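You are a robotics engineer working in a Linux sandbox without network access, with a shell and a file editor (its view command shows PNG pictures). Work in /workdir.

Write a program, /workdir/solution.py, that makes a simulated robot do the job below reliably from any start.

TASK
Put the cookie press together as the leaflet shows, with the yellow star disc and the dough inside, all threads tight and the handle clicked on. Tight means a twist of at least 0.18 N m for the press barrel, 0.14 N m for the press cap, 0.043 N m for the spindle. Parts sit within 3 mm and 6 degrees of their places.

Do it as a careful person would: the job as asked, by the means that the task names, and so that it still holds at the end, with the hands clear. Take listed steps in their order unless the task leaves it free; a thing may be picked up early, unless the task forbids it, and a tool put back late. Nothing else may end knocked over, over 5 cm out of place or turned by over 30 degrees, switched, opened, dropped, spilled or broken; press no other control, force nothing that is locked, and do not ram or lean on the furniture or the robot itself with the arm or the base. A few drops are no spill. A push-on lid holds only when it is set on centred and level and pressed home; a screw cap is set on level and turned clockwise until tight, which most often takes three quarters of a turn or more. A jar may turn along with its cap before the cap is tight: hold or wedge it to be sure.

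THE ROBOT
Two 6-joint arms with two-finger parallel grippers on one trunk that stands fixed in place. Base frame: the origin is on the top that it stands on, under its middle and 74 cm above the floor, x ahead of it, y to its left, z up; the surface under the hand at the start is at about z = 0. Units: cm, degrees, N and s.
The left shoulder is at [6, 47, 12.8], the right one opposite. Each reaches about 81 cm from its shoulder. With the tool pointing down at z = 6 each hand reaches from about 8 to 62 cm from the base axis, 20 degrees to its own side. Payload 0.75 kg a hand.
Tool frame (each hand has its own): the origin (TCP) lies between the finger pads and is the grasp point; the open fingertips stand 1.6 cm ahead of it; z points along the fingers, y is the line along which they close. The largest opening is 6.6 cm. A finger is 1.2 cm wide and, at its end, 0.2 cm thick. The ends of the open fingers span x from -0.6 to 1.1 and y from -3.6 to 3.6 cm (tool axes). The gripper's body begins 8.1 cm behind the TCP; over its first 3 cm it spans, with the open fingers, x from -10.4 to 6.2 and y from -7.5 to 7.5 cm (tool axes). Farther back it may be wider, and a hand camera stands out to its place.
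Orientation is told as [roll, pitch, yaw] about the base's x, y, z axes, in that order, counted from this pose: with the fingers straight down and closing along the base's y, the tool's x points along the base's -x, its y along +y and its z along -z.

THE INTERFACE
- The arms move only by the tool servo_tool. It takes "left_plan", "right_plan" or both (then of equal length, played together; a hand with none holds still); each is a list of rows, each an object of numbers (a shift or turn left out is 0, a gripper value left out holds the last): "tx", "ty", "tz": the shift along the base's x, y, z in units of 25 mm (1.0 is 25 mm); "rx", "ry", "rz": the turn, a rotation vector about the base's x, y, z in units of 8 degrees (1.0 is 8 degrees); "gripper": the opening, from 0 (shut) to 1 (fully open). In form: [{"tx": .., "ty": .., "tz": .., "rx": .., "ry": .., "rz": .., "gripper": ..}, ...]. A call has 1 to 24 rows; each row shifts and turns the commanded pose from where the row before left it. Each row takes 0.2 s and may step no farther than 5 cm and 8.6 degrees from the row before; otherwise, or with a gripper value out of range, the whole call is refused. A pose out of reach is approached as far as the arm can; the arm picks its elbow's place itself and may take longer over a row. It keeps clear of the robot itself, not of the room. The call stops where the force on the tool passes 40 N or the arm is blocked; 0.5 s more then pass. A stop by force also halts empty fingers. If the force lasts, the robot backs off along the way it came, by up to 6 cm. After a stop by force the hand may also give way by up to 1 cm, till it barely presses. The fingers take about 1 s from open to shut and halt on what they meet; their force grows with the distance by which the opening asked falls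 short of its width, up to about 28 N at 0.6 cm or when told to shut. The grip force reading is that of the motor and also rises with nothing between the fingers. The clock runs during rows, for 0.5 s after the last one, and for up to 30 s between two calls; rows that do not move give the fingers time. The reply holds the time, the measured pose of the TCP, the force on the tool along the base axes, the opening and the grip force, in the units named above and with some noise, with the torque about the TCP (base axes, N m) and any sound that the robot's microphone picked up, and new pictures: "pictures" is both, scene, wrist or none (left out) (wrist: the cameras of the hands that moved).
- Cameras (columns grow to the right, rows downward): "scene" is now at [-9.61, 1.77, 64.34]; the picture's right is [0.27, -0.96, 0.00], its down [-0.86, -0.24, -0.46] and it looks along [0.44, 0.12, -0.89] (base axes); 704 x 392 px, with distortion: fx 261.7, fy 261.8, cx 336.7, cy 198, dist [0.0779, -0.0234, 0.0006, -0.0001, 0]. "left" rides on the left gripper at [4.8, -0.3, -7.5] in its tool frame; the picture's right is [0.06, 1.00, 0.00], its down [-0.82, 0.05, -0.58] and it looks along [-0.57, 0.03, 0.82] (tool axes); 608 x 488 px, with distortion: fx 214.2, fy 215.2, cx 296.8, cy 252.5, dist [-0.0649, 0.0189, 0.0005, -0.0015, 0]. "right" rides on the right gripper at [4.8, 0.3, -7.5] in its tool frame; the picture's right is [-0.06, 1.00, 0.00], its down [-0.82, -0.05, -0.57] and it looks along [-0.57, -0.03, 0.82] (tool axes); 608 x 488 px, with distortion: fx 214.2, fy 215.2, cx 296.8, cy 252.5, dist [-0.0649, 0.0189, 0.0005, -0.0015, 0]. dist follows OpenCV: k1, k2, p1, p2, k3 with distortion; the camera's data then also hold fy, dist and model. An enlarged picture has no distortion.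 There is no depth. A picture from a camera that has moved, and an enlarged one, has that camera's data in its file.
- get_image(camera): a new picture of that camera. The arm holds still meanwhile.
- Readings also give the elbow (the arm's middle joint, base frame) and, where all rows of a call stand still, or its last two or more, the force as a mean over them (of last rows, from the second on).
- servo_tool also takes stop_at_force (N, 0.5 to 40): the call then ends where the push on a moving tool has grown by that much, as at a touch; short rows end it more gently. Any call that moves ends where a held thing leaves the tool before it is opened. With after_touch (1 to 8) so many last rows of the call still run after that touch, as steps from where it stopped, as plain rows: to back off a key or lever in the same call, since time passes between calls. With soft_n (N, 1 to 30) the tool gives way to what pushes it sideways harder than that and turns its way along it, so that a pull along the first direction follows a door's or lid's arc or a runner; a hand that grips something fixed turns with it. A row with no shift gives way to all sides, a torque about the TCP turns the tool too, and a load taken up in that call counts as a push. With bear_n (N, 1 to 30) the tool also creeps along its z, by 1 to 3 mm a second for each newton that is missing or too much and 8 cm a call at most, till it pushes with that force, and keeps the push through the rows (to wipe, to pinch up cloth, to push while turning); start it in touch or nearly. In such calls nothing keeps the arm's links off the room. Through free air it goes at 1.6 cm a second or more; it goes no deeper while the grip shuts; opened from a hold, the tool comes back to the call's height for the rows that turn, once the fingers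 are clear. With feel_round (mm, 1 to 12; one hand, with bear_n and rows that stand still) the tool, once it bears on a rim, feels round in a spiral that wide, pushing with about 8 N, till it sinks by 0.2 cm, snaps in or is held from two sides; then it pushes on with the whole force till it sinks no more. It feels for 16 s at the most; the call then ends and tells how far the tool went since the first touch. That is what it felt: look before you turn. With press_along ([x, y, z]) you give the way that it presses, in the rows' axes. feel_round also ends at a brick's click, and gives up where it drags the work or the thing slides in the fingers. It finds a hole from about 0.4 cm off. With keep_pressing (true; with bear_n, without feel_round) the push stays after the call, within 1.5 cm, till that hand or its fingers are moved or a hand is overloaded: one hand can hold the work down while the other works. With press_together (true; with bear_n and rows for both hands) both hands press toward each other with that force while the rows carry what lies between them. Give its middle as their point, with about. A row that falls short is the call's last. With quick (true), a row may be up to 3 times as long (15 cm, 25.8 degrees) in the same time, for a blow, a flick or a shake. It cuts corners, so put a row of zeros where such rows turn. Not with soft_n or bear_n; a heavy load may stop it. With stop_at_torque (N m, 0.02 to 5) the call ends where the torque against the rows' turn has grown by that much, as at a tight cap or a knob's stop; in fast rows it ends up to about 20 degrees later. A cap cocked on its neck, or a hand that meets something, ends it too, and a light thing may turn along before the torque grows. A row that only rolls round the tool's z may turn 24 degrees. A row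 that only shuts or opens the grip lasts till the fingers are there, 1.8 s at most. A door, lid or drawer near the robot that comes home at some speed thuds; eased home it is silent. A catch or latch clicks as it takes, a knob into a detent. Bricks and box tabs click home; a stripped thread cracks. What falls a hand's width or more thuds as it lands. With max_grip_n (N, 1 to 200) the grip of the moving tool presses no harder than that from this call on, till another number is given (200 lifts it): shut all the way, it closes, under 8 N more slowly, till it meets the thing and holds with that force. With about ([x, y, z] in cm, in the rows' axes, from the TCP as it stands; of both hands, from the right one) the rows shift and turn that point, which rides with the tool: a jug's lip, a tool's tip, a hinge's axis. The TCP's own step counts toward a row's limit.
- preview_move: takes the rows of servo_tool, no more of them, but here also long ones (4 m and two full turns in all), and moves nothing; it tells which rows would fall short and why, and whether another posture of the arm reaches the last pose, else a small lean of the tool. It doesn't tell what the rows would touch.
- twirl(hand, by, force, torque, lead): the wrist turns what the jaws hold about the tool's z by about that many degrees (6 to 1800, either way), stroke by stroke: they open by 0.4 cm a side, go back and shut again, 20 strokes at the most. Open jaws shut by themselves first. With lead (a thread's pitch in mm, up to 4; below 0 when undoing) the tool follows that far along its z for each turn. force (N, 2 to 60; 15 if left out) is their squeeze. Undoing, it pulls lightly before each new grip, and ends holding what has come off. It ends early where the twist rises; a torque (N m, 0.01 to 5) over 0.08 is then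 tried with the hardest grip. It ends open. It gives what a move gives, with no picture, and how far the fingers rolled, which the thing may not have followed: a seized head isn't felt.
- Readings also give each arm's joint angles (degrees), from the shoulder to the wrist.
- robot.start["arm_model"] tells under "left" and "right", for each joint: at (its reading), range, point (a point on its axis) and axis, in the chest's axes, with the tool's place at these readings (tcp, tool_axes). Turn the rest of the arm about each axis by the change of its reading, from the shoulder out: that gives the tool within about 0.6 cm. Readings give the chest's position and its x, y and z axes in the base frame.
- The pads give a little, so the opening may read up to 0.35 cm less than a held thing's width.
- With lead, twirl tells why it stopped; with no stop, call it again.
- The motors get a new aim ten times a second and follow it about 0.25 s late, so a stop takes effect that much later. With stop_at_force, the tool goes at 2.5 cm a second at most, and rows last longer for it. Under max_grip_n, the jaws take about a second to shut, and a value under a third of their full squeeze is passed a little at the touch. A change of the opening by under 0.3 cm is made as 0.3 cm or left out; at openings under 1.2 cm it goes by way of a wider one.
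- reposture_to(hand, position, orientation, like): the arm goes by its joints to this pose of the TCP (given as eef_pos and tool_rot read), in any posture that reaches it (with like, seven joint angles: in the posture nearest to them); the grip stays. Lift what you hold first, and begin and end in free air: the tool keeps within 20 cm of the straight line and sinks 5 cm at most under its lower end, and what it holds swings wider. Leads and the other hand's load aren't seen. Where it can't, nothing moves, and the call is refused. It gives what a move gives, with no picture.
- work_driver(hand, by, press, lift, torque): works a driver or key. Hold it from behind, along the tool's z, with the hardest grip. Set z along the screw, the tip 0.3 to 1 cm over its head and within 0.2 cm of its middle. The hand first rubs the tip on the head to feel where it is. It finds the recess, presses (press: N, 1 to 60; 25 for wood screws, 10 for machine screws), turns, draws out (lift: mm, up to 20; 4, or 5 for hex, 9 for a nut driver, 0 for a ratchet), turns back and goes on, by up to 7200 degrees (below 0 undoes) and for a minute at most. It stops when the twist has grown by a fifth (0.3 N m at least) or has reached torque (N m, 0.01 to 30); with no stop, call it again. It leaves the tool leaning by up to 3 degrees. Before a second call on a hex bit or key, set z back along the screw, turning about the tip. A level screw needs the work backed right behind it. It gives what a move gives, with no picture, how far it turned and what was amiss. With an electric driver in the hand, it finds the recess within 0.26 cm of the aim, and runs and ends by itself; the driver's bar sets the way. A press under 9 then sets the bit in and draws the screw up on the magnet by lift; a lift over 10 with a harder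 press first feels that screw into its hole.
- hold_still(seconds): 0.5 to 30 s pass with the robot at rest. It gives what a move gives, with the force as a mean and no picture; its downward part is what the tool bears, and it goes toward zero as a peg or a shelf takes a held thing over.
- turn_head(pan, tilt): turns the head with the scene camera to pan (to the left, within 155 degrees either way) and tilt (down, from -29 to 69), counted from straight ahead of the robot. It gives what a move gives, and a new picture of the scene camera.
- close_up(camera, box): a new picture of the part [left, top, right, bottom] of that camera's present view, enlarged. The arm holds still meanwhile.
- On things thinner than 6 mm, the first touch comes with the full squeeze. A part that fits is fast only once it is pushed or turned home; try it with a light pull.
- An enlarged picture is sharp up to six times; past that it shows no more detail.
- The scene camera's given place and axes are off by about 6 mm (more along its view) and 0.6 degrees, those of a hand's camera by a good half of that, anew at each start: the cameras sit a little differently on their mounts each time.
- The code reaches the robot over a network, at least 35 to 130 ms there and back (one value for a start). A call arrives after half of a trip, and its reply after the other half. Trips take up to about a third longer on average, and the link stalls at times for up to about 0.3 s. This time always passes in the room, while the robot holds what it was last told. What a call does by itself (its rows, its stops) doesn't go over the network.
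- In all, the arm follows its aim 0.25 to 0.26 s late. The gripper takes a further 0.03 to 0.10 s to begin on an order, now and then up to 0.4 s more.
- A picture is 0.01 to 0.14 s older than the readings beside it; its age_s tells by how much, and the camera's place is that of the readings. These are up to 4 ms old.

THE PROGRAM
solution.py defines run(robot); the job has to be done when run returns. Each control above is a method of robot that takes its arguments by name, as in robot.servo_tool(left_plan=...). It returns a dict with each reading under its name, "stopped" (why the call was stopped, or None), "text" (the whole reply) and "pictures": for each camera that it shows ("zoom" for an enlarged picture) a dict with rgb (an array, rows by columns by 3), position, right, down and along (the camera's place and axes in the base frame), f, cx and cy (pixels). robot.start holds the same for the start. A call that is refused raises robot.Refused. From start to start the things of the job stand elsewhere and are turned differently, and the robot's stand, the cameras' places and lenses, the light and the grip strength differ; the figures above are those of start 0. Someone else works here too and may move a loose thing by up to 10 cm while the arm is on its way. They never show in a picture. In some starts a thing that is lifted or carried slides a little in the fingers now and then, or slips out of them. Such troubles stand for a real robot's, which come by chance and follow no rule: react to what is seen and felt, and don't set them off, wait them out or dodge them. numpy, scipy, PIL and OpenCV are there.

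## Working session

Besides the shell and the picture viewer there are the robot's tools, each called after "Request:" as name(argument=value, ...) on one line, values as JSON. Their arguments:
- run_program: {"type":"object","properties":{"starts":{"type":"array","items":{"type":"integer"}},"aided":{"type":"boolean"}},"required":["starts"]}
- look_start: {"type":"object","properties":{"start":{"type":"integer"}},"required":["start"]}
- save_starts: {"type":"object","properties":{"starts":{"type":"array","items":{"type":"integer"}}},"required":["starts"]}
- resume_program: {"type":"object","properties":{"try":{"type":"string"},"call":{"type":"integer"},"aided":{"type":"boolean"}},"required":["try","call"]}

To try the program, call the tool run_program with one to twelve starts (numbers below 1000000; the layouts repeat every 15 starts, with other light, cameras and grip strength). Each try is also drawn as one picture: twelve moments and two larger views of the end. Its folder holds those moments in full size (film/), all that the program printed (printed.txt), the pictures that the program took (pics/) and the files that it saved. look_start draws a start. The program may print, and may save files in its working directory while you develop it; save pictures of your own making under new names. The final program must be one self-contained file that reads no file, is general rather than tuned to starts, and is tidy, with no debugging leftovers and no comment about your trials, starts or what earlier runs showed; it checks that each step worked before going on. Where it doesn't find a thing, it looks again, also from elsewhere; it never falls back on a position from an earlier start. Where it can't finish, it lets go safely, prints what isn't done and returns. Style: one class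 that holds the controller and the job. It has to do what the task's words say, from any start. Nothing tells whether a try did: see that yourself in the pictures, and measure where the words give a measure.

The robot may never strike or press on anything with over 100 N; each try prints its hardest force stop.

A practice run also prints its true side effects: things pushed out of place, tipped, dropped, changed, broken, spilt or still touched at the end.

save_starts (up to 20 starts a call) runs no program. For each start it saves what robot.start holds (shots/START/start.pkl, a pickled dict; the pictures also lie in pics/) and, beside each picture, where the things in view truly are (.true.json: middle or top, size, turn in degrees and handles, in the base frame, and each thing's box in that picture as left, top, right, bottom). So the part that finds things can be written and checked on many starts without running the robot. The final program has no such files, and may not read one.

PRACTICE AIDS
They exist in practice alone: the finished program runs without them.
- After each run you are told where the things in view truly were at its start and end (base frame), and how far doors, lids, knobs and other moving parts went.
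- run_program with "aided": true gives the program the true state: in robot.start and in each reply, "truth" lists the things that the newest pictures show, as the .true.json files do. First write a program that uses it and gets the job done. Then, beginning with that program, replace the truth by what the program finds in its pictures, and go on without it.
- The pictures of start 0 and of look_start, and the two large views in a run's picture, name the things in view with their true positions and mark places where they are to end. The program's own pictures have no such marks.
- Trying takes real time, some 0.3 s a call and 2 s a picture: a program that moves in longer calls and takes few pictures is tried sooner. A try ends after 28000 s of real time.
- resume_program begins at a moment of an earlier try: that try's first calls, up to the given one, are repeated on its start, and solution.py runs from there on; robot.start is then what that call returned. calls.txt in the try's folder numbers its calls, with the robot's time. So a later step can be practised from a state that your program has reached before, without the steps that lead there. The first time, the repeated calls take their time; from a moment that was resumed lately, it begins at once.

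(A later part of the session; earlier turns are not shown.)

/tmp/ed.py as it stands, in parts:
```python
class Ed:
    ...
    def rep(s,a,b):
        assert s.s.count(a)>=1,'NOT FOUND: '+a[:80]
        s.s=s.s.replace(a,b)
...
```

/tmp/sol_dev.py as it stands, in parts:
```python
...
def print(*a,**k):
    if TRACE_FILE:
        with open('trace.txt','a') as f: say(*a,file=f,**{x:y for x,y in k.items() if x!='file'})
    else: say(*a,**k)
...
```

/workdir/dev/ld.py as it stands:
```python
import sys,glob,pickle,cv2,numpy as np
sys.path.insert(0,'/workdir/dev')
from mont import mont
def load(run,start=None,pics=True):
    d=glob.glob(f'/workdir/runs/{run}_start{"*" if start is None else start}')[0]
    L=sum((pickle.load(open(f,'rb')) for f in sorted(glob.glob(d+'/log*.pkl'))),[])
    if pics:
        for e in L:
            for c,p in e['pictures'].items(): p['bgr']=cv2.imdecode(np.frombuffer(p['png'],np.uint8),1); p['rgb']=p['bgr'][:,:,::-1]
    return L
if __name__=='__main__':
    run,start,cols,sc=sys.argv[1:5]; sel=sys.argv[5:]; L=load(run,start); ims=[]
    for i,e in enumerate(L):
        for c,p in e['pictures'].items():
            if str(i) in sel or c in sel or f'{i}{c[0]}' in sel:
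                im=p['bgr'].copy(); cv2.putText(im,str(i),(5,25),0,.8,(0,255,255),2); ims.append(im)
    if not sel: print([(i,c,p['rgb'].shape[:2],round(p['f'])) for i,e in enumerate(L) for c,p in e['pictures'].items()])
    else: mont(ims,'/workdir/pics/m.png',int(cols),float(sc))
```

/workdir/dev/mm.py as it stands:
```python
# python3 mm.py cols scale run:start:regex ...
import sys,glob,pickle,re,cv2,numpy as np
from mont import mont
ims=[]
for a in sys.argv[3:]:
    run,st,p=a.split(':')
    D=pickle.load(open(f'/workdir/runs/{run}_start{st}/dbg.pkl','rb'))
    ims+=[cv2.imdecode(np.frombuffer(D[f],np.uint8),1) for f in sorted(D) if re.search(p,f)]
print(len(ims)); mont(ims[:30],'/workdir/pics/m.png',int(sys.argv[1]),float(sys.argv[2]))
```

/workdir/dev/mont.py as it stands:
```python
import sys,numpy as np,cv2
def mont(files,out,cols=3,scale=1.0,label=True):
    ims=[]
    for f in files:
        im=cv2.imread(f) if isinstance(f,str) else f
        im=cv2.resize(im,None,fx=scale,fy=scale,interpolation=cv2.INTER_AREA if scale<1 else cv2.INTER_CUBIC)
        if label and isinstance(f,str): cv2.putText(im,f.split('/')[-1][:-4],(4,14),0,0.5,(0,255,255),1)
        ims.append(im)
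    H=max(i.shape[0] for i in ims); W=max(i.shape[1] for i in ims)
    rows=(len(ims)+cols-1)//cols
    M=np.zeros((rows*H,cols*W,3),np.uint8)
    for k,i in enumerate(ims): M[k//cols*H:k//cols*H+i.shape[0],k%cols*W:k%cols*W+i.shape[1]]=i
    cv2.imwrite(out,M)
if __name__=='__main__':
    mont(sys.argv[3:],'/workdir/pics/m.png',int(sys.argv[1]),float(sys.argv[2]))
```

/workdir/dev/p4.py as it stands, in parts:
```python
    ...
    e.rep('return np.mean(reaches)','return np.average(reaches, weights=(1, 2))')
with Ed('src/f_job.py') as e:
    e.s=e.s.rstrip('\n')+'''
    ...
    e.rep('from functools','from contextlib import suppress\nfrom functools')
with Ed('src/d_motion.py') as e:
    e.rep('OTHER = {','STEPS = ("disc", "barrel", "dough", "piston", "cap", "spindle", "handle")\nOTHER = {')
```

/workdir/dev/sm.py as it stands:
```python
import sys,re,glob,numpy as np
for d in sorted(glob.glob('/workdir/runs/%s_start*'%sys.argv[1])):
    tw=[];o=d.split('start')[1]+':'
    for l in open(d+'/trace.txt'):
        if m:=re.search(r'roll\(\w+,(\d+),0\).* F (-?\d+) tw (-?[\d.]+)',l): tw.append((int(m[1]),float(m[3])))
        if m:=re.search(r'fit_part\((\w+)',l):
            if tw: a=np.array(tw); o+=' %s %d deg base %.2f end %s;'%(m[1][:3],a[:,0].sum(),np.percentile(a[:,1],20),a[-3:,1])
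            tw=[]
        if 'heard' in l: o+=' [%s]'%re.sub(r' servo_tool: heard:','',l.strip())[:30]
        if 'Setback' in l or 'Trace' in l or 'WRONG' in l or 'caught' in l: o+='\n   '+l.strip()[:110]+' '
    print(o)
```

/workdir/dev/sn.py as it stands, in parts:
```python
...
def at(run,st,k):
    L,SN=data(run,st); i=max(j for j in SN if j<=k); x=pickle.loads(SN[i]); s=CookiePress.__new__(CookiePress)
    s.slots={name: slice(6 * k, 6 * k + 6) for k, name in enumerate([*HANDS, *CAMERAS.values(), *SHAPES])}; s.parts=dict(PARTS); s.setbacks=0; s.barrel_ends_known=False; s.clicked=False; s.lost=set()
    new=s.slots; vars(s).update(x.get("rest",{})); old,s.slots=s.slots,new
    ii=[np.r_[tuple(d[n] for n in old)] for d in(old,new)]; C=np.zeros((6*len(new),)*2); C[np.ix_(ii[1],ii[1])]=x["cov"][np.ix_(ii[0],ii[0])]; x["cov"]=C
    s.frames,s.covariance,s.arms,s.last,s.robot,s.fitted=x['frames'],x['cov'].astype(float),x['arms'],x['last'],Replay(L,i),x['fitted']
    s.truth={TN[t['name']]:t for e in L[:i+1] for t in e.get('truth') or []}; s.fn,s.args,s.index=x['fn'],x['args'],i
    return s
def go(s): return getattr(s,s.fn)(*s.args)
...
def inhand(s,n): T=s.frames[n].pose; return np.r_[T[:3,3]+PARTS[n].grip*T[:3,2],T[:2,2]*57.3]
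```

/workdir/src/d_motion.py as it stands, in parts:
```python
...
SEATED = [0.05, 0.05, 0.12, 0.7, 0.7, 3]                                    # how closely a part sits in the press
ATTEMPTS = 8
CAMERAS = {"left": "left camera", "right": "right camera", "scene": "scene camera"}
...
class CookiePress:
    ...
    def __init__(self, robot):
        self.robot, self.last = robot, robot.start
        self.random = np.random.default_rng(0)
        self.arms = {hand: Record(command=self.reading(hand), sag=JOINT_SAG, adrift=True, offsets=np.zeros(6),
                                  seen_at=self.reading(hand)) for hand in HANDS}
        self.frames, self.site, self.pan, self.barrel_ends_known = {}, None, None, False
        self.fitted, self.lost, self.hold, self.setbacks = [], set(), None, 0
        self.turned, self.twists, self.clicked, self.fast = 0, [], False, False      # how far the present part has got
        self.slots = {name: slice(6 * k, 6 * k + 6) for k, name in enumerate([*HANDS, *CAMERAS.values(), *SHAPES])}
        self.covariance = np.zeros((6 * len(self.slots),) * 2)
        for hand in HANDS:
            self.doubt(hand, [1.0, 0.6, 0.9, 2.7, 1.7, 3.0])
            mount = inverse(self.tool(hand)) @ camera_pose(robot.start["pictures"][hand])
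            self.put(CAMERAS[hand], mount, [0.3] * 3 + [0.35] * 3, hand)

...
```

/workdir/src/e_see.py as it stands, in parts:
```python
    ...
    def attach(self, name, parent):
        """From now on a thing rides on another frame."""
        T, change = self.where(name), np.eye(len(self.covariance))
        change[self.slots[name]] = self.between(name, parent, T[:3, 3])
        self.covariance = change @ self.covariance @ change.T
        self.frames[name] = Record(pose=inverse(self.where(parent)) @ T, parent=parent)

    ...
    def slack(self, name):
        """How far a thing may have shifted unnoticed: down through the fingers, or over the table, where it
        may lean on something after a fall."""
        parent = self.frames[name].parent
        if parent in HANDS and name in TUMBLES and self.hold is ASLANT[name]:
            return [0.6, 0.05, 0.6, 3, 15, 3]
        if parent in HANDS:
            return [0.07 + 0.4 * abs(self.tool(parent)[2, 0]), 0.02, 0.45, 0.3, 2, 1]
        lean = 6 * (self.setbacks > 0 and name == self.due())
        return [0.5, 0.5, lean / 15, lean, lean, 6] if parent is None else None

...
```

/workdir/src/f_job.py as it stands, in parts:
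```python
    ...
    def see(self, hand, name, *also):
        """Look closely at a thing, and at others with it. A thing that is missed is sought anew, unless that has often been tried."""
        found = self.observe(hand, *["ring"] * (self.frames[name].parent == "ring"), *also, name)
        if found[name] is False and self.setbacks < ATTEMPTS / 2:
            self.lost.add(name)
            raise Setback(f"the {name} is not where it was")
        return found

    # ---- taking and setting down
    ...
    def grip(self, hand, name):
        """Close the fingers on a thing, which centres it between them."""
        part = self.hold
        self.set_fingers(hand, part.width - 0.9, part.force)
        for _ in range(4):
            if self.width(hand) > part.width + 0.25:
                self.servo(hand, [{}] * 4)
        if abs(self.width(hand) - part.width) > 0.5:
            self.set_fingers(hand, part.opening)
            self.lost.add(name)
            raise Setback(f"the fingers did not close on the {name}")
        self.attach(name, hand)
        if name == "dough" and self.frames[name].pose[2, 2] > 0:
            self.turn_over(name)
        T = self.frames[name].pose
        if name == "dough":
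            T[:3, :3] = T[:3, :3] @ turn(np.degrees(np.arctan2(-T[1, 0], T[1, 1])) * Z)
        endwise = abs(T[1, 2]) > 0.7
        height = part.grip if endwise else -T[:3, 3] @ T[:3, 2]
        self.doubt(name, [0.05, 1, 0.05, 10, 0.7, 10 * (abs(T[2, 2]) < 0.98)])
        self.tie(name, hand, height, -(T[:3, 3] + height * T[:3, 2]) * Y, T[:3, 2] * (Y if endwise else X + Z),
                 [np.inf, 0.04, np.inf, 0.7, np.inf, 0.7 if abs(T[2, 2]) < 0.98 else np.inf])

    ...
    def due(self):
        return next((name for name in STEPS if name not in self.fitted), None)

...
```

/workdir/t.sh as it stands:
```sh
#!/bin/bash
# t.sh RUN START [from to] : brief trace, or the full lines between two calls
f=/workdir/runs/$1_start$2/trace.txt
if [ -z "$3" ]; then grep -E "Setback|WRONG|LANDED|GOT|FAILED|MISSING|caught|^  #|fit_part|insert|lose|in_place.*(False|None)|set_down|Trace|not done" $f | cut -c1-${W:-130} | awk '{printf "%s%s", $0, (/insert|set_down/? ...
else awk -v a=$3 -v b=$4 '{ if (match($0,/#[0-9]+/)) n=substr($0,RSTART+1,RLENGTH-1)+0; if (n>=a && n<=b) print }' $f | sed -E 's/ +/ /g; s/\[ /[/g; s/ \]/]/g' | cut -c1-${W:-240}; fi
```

```bash
cd /workdir; g(){ W=400 ./t.sh $@ | sed -E 's/observe\([a-z]+,/obs(/; s/ (blu|gre|sau|blo|dou|pis)\+//g; s/ j6 -?[0-9]+//; s/ tw.*//; s/ring err[^|]*\| spindle err[^|]*//' | cut -c1-200; }; g 053 48 1118 1170; cd dev; python3 mm.py 5 0.9 053:48:'11(2[0-9]|3[0-9]).*handle'
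```

```text
#1119 obs(handle) han+ | handle err [-0.3 -0.11 -0.03] tilt 0.2/0 
#1120 grip(right,handle) tcp [11.14 -14.32 2.61] F 4
#1123 obs(handle) han+ | handle err [-0.28 -0.13 -0.01] tilt 0.5/0 inhand [0.01 -0.01 -0.02] [0.43 -0.24] 
#1123 take(handle) 
#1126 approach(right,1) to [19.08 -2.83 25.37] lean 0 q [73. 23. 51. 0. 106. -167.] 
#1130 obs(ring,spindle,handle) rin+ spi+ han! | | handle err [-0.3 -0.04 -0.02] tilt 0.2/0 inhand [0.01 -0.01 -0.02] [0.43 -0.24] 
Setback: the handle is not where it was.
#1134 approach(right,2) to [8. -14.01 2.58] lean 0 q [87. 5. 121. -0. 53. -143.] 
#1136 obs(handle) han! | handle err [-0.33 -0.13 0.13] tilt 0.4/1 inhand [0.01 -0.01 -0.02] [0.42 -0.24] 
#1143 creep(right,0) False miss [0.02 -0.15 -0.21 1.42 -0.01] tcp [7.98 -13.8 2.69] F 12
#1144 bear(right,0) tcp [7.98 -13.8 2.7] F 0
#1148 set_down(right) 
#1156 survey() green disc[-0.7 -0. -0.] tilt 0/0 blue disc[-0.6 -0. 0.] tilt 0/0 saucer[-0.8 0.1 -0.1] tilt 0/0 dough[-0.6 -0.1 -0.1] tilt 1/0 [27s]
#1156 choose_site() [19.07 -2.82 -0.] 
#1159 approach(right,4) to [7.99 -13.86 2.6] lean 0 q [86. 3. 118. 0. 59. -153.] 
#1161 obs(handle) han+ | handle err [-0.32 -0.16 -0.04] tilt 0.0/0 
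#1164 obs(handle) han+ | handle err [-0.29 -0.2 -0.24] tilt 4.4/0 
6
```

View /workdir/pics/m.png

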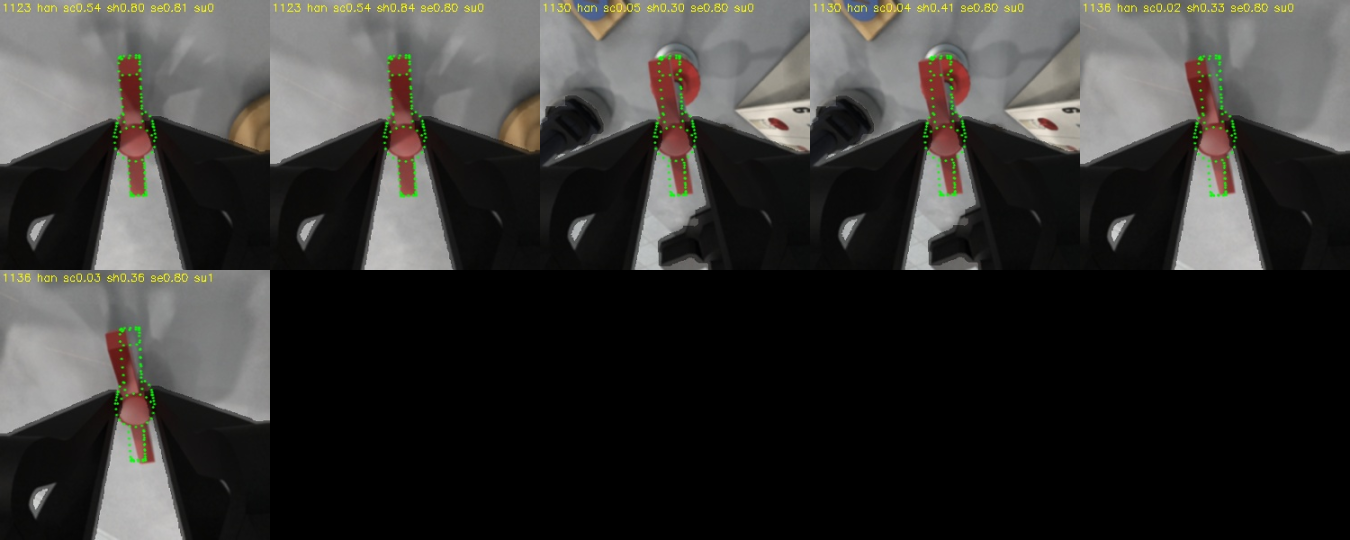

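```bash
cd /workdir/dev; python3 - <<'EOF'
from ed import Ed
with Ed('src/e_see.py') as e:
    e.rep("0.02, 0.45, 0.3, 2, 1]","0.02, 0.45, 0.3, 2, 6 if name == \"handle\" else 1]")
    e.rep("lean = 6 * (self.setbacks > 0 and name == self.due())","lean = 6 * (name == self.dropped)")
    e.rep("""        self.lost.add(name)

    # ---- looking""","""        self.lost.add(name)
        self.dropped = name

    # ---- looking""")
with Ed('src/d_motion.py') as e:
    e.rep("self.fitted, self.lost, self.hold, self.setbacks = [], set(), None, 0","self.fitted, self.lost, self.dropped, self.hold, self.setbacks = [], set(), None, None, 0")
    e.rep("ATTEMPTS = 8","ATTEMPTS = 12")
with Ed('src/f_job.py') as e:
    e.rep("""        self.attach(name, hand)
        if name == "dough" and""","""        self.attach(name, hand)
        self.dropped = None
        if name == "dough" and""")
    e.rep("self.setbacks < ATTEMPTS / 2","(self.setbacks < 4 or self.setbacks % 2)")
    e.rep("A thing that is missed is sought anew, unless that has often been tried.","One that is missed is sought anew, but not every time if that goes on.")
with Ed('dev/sn.py') as e: e.rep("s.lost=set()","s.lost=set(); s.dropped=None")
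from sn import *
s=at('053','48',1130); print(go(s),inhand(s,'handle'))
EOF
cd ..; ./mk.sh
```

```text
{'blue disc': True, 'block': None, 'ring': True, 'spindle': True, 'handle': True} [ 0.03 -0.01  0.05  0.72 -0.16]
```

Request:
run_program(starts=[54,55,56,57,58,59], aided=true)

```text
start 54: the program ran to its end; ended at 1104 s after 1158 calls; force stops 0; side effects: none; picture: runs/054_start54/film.png
truly, at the start (base frame, cm): press foot ring middle [17.1, -30.5, 1.4], turned 161.0 degrees; star disc middle [7.9, 15.6, 2.4], turned -69.0 degrees; dough log middle [19.8, 33.1, 4.2], turned 97.0 degrees; piston middle [16.7, -10.7, 1.4], turned -56.0 degrees; press barrel middle [22.3, 9.6, 2.5], turned 96.0 degrees; press cap middle [5.2, -12.0, 1.3], turned -129.0 degrees; spindle middle [29.4, -10.6, 5.8], turned -97.0 degrees; press handle middle [14.5, -1.8, 1.2], turned 63.0 degrees; spindle block middle [29.4, -10.6, 1.8], turned -97.0 degrees; leaflet middle [47.6, -21.8, 13.3], turned -96.0 degrees; ribbon disc middle [8.0, 7.8, 2.4], turned -49.0 degrees; disc board middle [7.9, 15.6, 1.1], turned -89.0 degrees; flower disc middle [7.8, 23.4, 2.4], turned -89.0 degrees; dough saucer middle [22.3, 35.7, 0.4], turned -50.0 degrees
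truly, at the end (base frame, cm): press foot ring middle [12.2, -2.5, 1.4], turned -1.0 degrees; star disc middle [12.1, -2.6, 1.6], turned -137.0 degrees; dough log middle [12.2, -2.4, 5.4], turned 60.0 degrees; piston middle [12.2, -2.5, 10.3], turned -75.0 degrees; press barrel middle [12.2, -2.5, 7.0], turned -44.0 degrees; press cap middle [12.2, -2.5, 12.6], turned -128.0 degrees; spindle middle [12.2, -2.5, 17.6], turned 32.0 degrees; press handle middle [12.2, -2.5, 22.6], turned 60.0 degrees; dough saucer middle [22.3, 35.7, 0.4], turned -50.0 degrees; flower disc middle [7.8, 23.4, 2.4], turned -89.0 degrees; leaflet middle [47.6, -21.8, 13.3], turned -96.0 degrees; disc board middle [7.9, 15.6, 1.1], turned -89.0 degrees
cpu 111 calls 1159

start 55: the program ran to its end; ended at 1288 s after 1150 calls; force stops 1, the hardest at 40 N; side effects: none; picture: runs/054_start55/film.png
truly, at the start (base frame, cm): press foot ring middle [31.9, 3.7, 1.4], turned 92.0 degrees; star disc middle [5.1, 18.8, 2.4], turned -75.0 degrees; dough log middle [21.5, 32.0, 2.0], turned 46.0 degrees; piston middle [3.8, -10.1, 1.4], turned -27.0 degrees; press barrel middle [14.4, -3.5, 2.5], turned 91.0 degrees; press cap middle [16.2, -30.1, 1.3], turned 85.0 degrees; spindle middle [22.5, -21.1, 5.8], turned -92.0 degrees; press handle middle [5.3, -25.9, 1.2], turned 138.0 degrees; spindle block middle [22.5, -21.1, 1.8], turned -92.0 degrees; dough saucer middle [29.7, 23.0, 0.4], turned -124.0 degrees; leaflet middle [39.4, -33.7, 13.3], turned -86.0 degrees; ribbon disc middle [4.3, 11.0, 2.4], turned -55.0 degrees; disc board middle [5.1, 18.8, 1.1], turned -95.0 degrees; flower disc middle [5.8, 26.6, 2.4], turned -95.0 degrees
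truly, at the end (base frame, cm): press foot ring middle [23.2, -2.3, 1.4], turned -135.0 degrees; star disc middle [23.1, -2.3, 1.6], turned 83.0 degrees; dough log middle [23.2, -2.2, 5.4], turned -50.0 degrees; press barrel middle [23.2, -2.3, 7.0], turned 136.0 degrees; press cap middle [23.2, -2.3, 12.6], turned -38.0 degrees; spindle middle [23.2, -2.3, 17.6], turned -127.0 degrees; press handle middle [23.2, -2.3, 22.6], turned 118.0 degrees; leaflet middle [39.4, -33.7, 13.3], turned -86.0 degrees; flower disc middle [5.8, 26.6, 2.4], turned -95.0 degrees; spindle block middle [22.7, -21.7, 1.8], turned -90.0 degrees; dough saucer middle [29.7, 23.0, 0.4], turned -124.0 degrees; disc board middle [5.1, 18.8, 1.1], turned -95.0 degrees
cpu 253 calls 1151

start 56: the program ran to its end; ended at 1198 s after 1285 calls; force stops 0; side effects: none; picture: runs/054_start56/film.png
truly, at the start (base frame, cm): press foot ring middle [17.0, 3.1, 1.4], turned -27.0 degrees; star disc middle [0.9, 23.2, 2.4], turned -65.0 degrees; dough log middle [34.3, 9.9, 3.6], turned -59.0 degrees; piston middle [17.6, -36.7, 1.4], turned -160.0 degrees; press barrel middle [15.4, 18.7, 2.5], turned -12.0 degrees; press cap middle [15.0, -24.6, 1.3], turned -173.0 degrees; spindle middle [19.0, -8.5, 5.8], turned -112.0 degrees; press handle middle [4.5, -26.0, 1.2], turned 102.0 degrees; spindle block middle [19.0, -8.5, 1.8], turned -112.0 degrees; leaflet middle [38.4, -24.8, 13.3], turned -78.0 degrees; dough saucer middle [15.5, 33.0, 0.4], turned -90.0 degrees; ribbon disc middle [1.6, 15.4, 2.4], turned -45.0 degrees; flower disc middle [0.2, 30.9, 2.4], turned -85.0 degrees; disc board middle [0.9, 23.2, 1.1], turned -85.0 degrees
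truly, at the end (base frame, cm): press foot ring middle [12.3, -1.9, 1.4], turned -91.0 degrees; star disc middle [12.2, -1.8, 1.6], turned -156.0 degrees; dough log middle [12.4, -1.8, 5.4], turned -132.0 degrees; press barrel middle [12.3, -1.9, 7.0], turned -108.0 degrees; press cap middle [12.3, -1.9, 12.6], turned -65.0 degrees; spindle middle [12.3, -1.9, 17.6], turned 19.0 degrees; press handle middle [12.3, -1.9, 22.6], turned 90.0 degrees; dough saucer middle [15.5, 33.0, 0.4], turned -90.0 degrees; leaflet middle [38.4, -24.8, 13.3], turned -78.0 degrees; flower disc middle [0.2, 30.9, 2.4], turned -85.0 degrees; disc board middle [0.9, 23.2, 1.1], turned -85.0 degrees
cpu 143 calls 1286

start 57: the program ran to its end; ended at 1119 s after 1043 calls; force stops 0; side effects: none; picture: runs/054_start57/film.png
truly, at the start (base frame, cm): press foot ring middle [14.5, 7.1, 1.4], turned 143.0 degrees; star disc middle [1.4, 20.5, 2.4], turned -83.0 degrees; dough log middle [17.6, -4.1, 3.6], turned -143.0 degrees; piston middle [29.7, 3.3, 1.4], turned 79.0 degrees; press barrel middle [14.6, 21.3, 2.5], turned -79.0 degrees; press cap middle [1.2, -25.3, 1.3], turned 18.0 degrees; spindle middle [19.2, -24.5, 5.8], turned -64.0 degrees; press handle middle [16.4, -14.2, 1.2], turned -4.0 degrees; leaflet middle [47.6, -13.9, 13.3], turned -81.0 degrees; spindle block middle [19.2, -24.5, 1.8], turned -64.0 degrees; dough saucer middle [20.5, 33.0, 0.4], turned -90.0 degrees; flower disc middle [3.1, 28.1, 2.4], turned -103.0 degrees; disc board middle [1.4, 20.5, 1.1], turned -103.0 degrees; ribbon disc middle [-0.3, 12.9, 2.4], turned -63.0 degrees
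truly, at the end (base frame, cm): press foot ring middle [13.6, -3.3, 1.4], turned 37.0 degrees; star disc middle [13.7, -3.3, 1.6], turned -156.0 degrees; dough log middle [13.8, -3.3, 5.4], turned 177.0 degrees; piston middle [13.7, -3.4, 10.3], turned 7.0 degrees; press barrel middle [13.6, -3.3, 7.0], turned -173.0 degrees; press cap middle [13.6, -3.3, 12.6], turned -44.0 degrees; spindle middle [13.6, -3.3, 17.6], turned 4.0 degrees; press handle middle [13.6, -3.3, 22.6], turned 0.0 degrees; dough saucer middle [20.5, 33.0, 0.4], turned -90.0 degrees; spindle block middle [19.1, -24.6, 1.8], turned -64.0 degrees; flower disc middle [3.1, 28.1, 2.4], turned -103.0 degrees; disc board middle [1.4, 20.5, 1.1], turned -103.0 degrees
cpu 103 calls 1044

start 58: the program ran to its end; ended at 1099 s after 1017 calls; force stops 0; side effects: none; picture: runs/054_start58/film.png
truly, at the start (base frame, cm): press foot ring middle [25.1, 1.8, 1.4], turned -126.0 degrees; star disc middle [2.9, 19.2, 2.4], turned -90.0 degrees; dough log middle [18.4, 25.6, 2.0], turned 126.0 degrees; piston middle [11.2, 2.1, 1.4], turned -29.0 degrees; press barrel middle [26.8, 18.4, 2.5], turned -23.0 degrees; press cap middle [22.8, -32.5, 1.3], turned 73.0 degrees; spindle middle [17.3, -21.6, 5.8], turned -72.0 degrees; press handle middle [2.8, -11.3, 1.2], turned -82.0 degrees; leaflet middle [45.6, -30.4, 13.3], turned -105.0 degrees; spindle block middle [17.3, -21.6, 1.8], turned -72.0 degrees; dough saucer middle [28.6, 32.7, 0.4], turned -68.0 degrees; flower disc middle [5.6, 26.5, 2.4], turned -110.0 degrees; ribbon disc middle [0.2, 11.9, 2.4], turned -70.0 degrees; disc board middle [2.9, 19.2, 1.1], turned -110.0 degrees
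truly, at the end (base frame, cm): press foot ring middle [21.8, -2.1, 1.4], turned 81.0 degrees; star disc middle [21.9, -2.1, 1.6], turned 138.0 degrees; dough log middle [21.8, -2.1, 5.4], turned -2.0 degrees; piston middle [21.8, -2.1, 10.3], turned -62.0 degrees; press barrel middle [21.8, -2.1, 7.0], turned -118.0 degrees; press cap middle [21.8, -2.1, 12.6], turned 66.0 degrees; spindle middle [21.8, -2.1, 17.6], turned 90.0 degrees; press handle middle [21.8, -2.1, 22.6], turned -88.0 degrees; dough saucer middle [28.6, 32.7, 0.4], turned -68.0 degrees; leaflet middle [45.6, -30.4, 13.3], turned -105.0 degrees; flower disc middle [5.6, 26.5, 2.4], turned -110.0 degrees; spindle block middle [17.3, -21.6, 1.8], turned -72.0 degrees; disc board middle [2.9, 19.2, 1.1], turned -110.0 degrees
cpu 110 calls 1018

start 59: the program ran to its end; ended at 1100 s after 1035 calls; force stops 0; side effects: none; picture: runs/054_start59/film.png
truly, at the start (base frame, cm): press foot ring middle [24.4, 0.6, 1.4], turned -105.0 degrees; star disc middle [7.3, 24.0, 2.4], turned -59.0 degrees; dough log middle [10.3, 4.7, 3.6], turned -85.0 degrees; piston middle [6.9, -16.2, 1.4], turned -142.0 degrees; press barrel middle [22.8, 17.4, 2.5], turned 86.0 degrees; press cap middle [3.8, -31.2, 1.3], turned 59.0 degrees; spindle middle [22.5, -21.8, 5.8], turned -63.0 degrees; press handle middle [14.7, -31.2, 1.2], turned -139.0 degrees; leaflet middle [45.6, -20.8, 13.3], turned -86.0 degrees; spindle block middle [22.5, -21.8, 1.8], turned -63.0 degrees; ribbon disc middle [8.8, 16.3, 2.4], turned -39.0 degrees; dough saucer middle [20.5, 33.0, 0.4], turned -90.0 degrees; disc board middle [7.3, 24.0, 1.1], turned -79.0 degrees; flower disc middle [5.8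, 31.6, 2.4], turned -79.0 degrees
truly, at the end (base frame, cm): press foot ring middle [20.0, -2.4, 1.4], turned 132.0 degrees; star disc middle [20.1, -2.4, 1.6], turned -161.0 degrees; dough log middle [20.0, -2.3, 5.4], turned -98.0 degrees; piston middle [20.0, -2.4, 10.3], turned 176.0 degrees; press barrel middle [20.0, -2.4, 7.0], turned -44.0 degrees; press cap middle [20.0, -2.4, 12.6], turned 124.0 degrees; spindle middle [20.0, -2.4, 17.6], turned 59.0 degrees; press handle middle [20.0, -2.4, 22.6], turned -104.0 degrees; dough saucer middle [20.5, 33.0, 0.4], turned -90.0 degrees; flower disc middle [5.8, 31.6, 2.4], turned -79.0 degrees; spindle block middle [22.4, -21.8, 1.8], turned -63.0 degrees; disc board middle [7.3, 24.0, 1.1], turned -79.0 degrees; leaflet middle [45.6, -20.8, 13.3], turned -86.0 degrees; ribbon disc middle [8.8, 16.3, 2.4], turned -39.0 degrees
cpu 132 calls 1036
```

```bash
cd /workdir; python3 dev/sm.py 054
```

```text
54: bar 805 deg base 0.06 end [0.35 0.33 0.41]; cap 774 deg base 0.10 end [0.1  0.33 0.53]; spi 1090 deg base 0.07 end [0.09 0.18 0.14]; [#1143 snap]
55:
   Setback: the barrel is not where it was.  bar 937 deg base 0.07 end [0.25 0.33 0.3 ];
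   Setback: stopped in row 5 (right hand): the force on the tool passed its limit at 40 N (the readings are from   cap 716 deg base 0.06 end [0.06 0.16 0.38];
   Setback: the spindle has left the fingers.  [#883 thud]
   Setback: the fingers did not close on the spindle. 
   Setback: the spindle is not where it was.  spi 1117 deg base 0.01 end [0.04 0.09 0.23]; [#1138 snap]
56:
   Setback: the ring is not where it was. 
   Setback: stopped in row 12 (left hand): the held thing left the tool; the commanded pose is now the measured o 
   Setback: stopped in row 7 (left hand): the held thing left the tool; the commanded pose is now the measured on 
   #425 tell_ends(left) ends [0.3  0.25 0.3  0.27 0.3  0.26 0.3  0.28] WRONG END  bar 833 deg base 0.06 end [0.24 0.3  0.35]; cap 767 deg base 0.03 end [0.05 0.06 0.4 ]; spi 1094 deg base 0.06 end [0.07 0.1  0.21]; [#1272 snap]
57: bar 1165 deg base 0.08 end [0.21 0.35 0.42]; cap 738 deg base 0.06 end [0.07 0.18 0.39]; spi 1127 deg base 0.01 end [0.02 0.11 0.13]; [#1031 snap]
58: bar 839 deg base 0.05 end [0.21 0.34 0.42]; cap 771 deg base 0.07 end [0.08 0.36 0.36]; spi 1417 deg base 0.01 end [0.   0.07 0.16]; [#1004 snap]
59: bar 832 deg base 0.07 end [0.29 0.31 0.32]; cap 767 deg base 0.05 end [0.01 0.17 0.42]; spi 1091 deg base 0.04 end [0.05 0.1  0.18];
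   Setback: the handle is not where it was.  [#1023 snap]
```

```bash
cd /workdir; cat > g.sh <<'EOF'
#!/bin/bash
W=400 ./t.sh $@ | sed -E 's/observe\([a-z]+,/obs(/; s/ (blu|gre|sau|blo|dou|pis)\+//g; s/ j6 -?[0-9]+//; s/ (green disc|blue disc|saucer)\[[^]]*\] tilt 0.0//g' | cut -c1-${C:-200}
EOF
chmod +x g.sh; for p in "passed its limit" ; do n=$(grep -B3 -m1 "Setback.*$p" runs/054_start55/trace.txt | grep -o "#[0-9]*" | tail -1 | tr -d '#'); ./g.sh 054 55 $((n-14)) $((n+25)); done; echo; ./g.sh 054 55 830 935
```

```text
#725 creep(right,0) False miss [-0.07 -0.03 -0.35 1.57 -1.2] tcp [23.39 -1.59 15.16] F 15 tw -0.04 w 2.30 
#726 bear(right,7) tcp [23.31 -1.64 15.15] F 16 tw -0.01 w 2.30 
#726 insert(right,cap) height 11.84 true [23.2, -2.0, 13.2] 
#727 bear(right,10) tcp [23.31 -1.69 15.14] F 16 tw -0.01 w 2.30 
#728 roll(right,66,0) tcp [23.31 -1.68 15.1] F 16 tw 0.07 w 2.30 
#729 roll(right,66,0) tcp [23.33 -1.65 15.01] F 19 tw 0.08 w 2.30 
#730 roll(right,66,0) tcp [23.39 -1.68 14.94] F 13 tw 0.10 w 2.30 
 #731 servo_tool: stopped in row 5 (right hand): the force on the tool passed its limit at 40 N (the readings are from after the stop); the commanded pose is now the measured one
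Setback: stopped in row 5 (right hand): the force on the tool passed its limit at 40 N (the readings are from after the stop); the commanded pose is now the measured one.
#734 bear(right,0) tcp [23.37 -1.68 14.95] F -0 tw -0.01 w 2.30 
#735 mount(right,cap) tcp [23.38 -1.68 15.02] F -2 tw -0.00 w 4.79 
#745 survey() dough[0.1 0.3 -0.] tilt 1/180 
#749 approach(right,4) to [23.35 -1.71 15.09] lean 0 q [69. 26. 60. 0. 93. 104.] 
#752 obs(ring,cap) han+ rin+ cap+ | ring err [0.15 0.28 -0.02] tilt 0.0/0 | cap err [0.13 0.29 -0.] tilt 0.1/0 
#756 obs(ring,cap) han+ rin+ cap+ | ring err [0.15 0.28 -0.02] tilt 0.0/0 | cap err [0.13 0.28 -0.] tilt 0.2/0 

#830 survey() dough[0. 0.3 -0.] tilt 1/180 
#830 choose_site() [23.36 -1.9 0.] 
#833 approach(right,6) to [22.8 -20.87 9.39] lean 0 q [57. -7. 113. -0. 75. -32.] 
#835 obs(spindle) cap+ han+ rin+ spi+ | spindle err [0.3 0.22 -0.01] tilt 0.1/0 
#838 obs(spindle) cap+ han+ rin+ spi+ | spindle err [0.3 0.22 -0.01] tilt 0.1/0 
#853 obs(spindle) han+ cap+ rin+ spi+ | spindle err [0.31 0.22 -0.] tilt 0.2/0 
#859 creep(right) True miss [-0.04 -0.18 -0.03 -0.68 0.69] tcp [22.83 -20.7 9.43] F -1 tw 0.04 w 3.02 
#860 grip(right,spindle) tcp [22.76 -20.69 9.44] F 0 tw 0.04 w 1.48 
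Setback: the spindle has left the fingers.
#862 lose(spindle) 
#882 survey() spindle[-26.9 8.9 -22.3] tilt 84/1 dough[0.1 0.3 -0.] tilt 1/180 [78s]
#882 choose_site() [23.39 -1.91 0.] 
 #883 servo_tool: heard: thud
#889 approach(right,5) to [-7.05 -35.29 1.98] lean 15 q [128. -17. 142. 9. 67. 31.] 
#891 obs(spindle) spi? | spindle err [-26.93 9.03 -3.86] tilt 83.8/0 
#894 obs(spindle) spi? | spindle err [-26.93 9.03 -3.86] tilt 83.8/0 
#906 obs(spindle) spi? | spindle err [-26.93 9.03 -3.86] tilt 83.8/0 
Setback: the fingers did not close on the spindle.
#919 survey() spindle[2.9 -3.4 -4.2] tilt 88/0 dough[0.1 0.3 -0.] tilt 1/180 [25s]
#919 choose_site() [23.39 -1.91 0.] 
#923 approach(right,4) to [24.65 -53.29 2.19] lean 37 q [-33. 3. 128. 14. 83. -163.] 
#925 obs(spindle) spi! | spindle err [2.86 -3.43 -4.18] tilt 87.9/0 
Setback: the spindle is not where it was.
#934 survey() spindle[0.4 0.3 -0.] tilt 0/0 dough[0.1 0.3 -0.] tilt 1/180 [25s]
#934 choose_site() [23.39 -1.91 0.] 
```

```bash
cd /workdir/dev; python3 - <<'EOF'
from ld import load
L=load('054','55',False)
for i in list(range(728,733))+list(range(860,868)):
    e=L[i]; print(i,e['name'],e.get('right_eef_pos'),e.get('right_gripper_width'),e.get('right_grip_force'),e.get('right_contact_force'),[(t['centre'],t['tilt']) for t in e.get('truth') or [] if t['name']=='spindle' and i>800])
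EOF
python3 mm.py 6 0.8 054:55:'0(891|894|906|925).*spindle'; cd ..; C=130 ./g.sh 054 56 60 440 | grep -E "Setback|lose|!|set_down|grip|stopped|survey"
```

```text
728 servo_tool [23.61, -2.42, 14.98] 2.3 31.4 [2.1, 2.7, 15.8] []
729 servo_tool [23.63, -2.39, 14.89] 2.3 31.3 [5.0, 12.5, 19.0] []
730 servo_tool [23.68, -2.42, 14.82] 2.3 31.3 [0.1, 0.5, 13.3] []
731 servo_tool [23.66, -2.42, 14.83] 2.3 31.8 [-1.7, -2.2, 0.6] []
732 reposture_to [23.66, -2.42, 14.83] 2.3 31.3 [-1.9, -4.0, 0.0] []
860 servo_tool [22.64, -21.4, 9.28] 1.48 27.3 [0.0, 1.2, 0.1] [([22.5, -21.1, 5.8], 0)]
861 servo_tool [22.61, -21.23, 13.26] 0.68 26.0 [2.1, 2.4, -6.9] [([22.5, -21.1, 7.8], 1)]
862 reposture_to [22.61, -21.23, 13.29] 0.68 25.4 [1.8, 3.7, -6.2] [([22.5, -21.0, 7.9], 1)]
863 preview_move None None None None [([22.5, -21.0, 7.9], 1)]
864 servo_tool [20.34, -46.79, 28.78] 0.68 25.9 [1.1, 1.8, -7.4] [([20.0, -47.1, 23.3], 1)]
865 reposture_to [20.31, -46.79, 28.82] 0.68 26.1 [2.7, -1.0, 1.7] [([20.0, -47.1, 23.4], 1)]
866 get_image None None None None [([20.0, -47.1, 23.4], 1)]
867 close_up None None None None [([20.0, -47.1, 23.4], 1)]
8
#86 survey() handle[-0.5 0.1 -0.] tilt 0/0 
#92 obs(ring) dis+ rin! | ring err [-6.72 -2.86 -0.03] tilt 0.0/0 
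Setback: the ring is not where it was.
#102 survey() handle[-0.5 0.1 -0.] tilt 0/0 [4s]
#130 grip(left,ring) tcp [24.88 6.87 3.01] F 2 tw -0.02 w 5.75 
 #135 servo_tool: stopped in row 12 (left hand): the held thing left the tool; the commanded pose is now the measured one
#135 lose(ring) 
Setback: stopped in row 12 (left hand): the held thing left the tool; the commanded pose is now the measured one.
#146 survey() cap[-0.5 0.1 -0.] tilt 0/0 handle[-0.5 0.1 -0.] tilt 0/0 [4s]
#166 grip(right,ring) tcp [19.13 -0.26 2.86] F 5 tw 0.03 w 5.83 
#190 set_down(right) 
#209 grip(left,disc) tcp [0.61 23.27 3.31] F 4 tw 0.03 w 4.75 
#259 survey() cap[-0.5 0.1 -0.] tilt 0/0 
#289 grip(right,ring) tcp [12.04 -2.99 2.84] F 2 tw 0.03 w 5.84 
#317 set_down(right) 
#374 obs(barrel) gre! bar+ | barrel err [-0.36 0.05 0.01] tilt 89.8/90 
#375 grip(left,barrel) tcp [15.03 18.78 2.74] F 2 tw -0.02 w 4.84 
#378 obs(barrel) blu! gre! bar+ | barrel err [-0.3 0.09 0.01] tilt 89.7/90 inhand [0.16 -0. 0.13] [40.05 -0.18] 
 #380 servo_tool: stopped in row 7 (left hand): the held thing left the tool; the commanded pose is now the measured one
#380 lose(barrel) 
Setback: stopped in row 7 (left hand): the held thing left the tool; the commanded pose is now the measured one.
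#394 survey() cap[-0.5 0.1 -0.] tilt 0/0 handle[-0.5 0.1 -0.] tilt 0/0 [11s]
```

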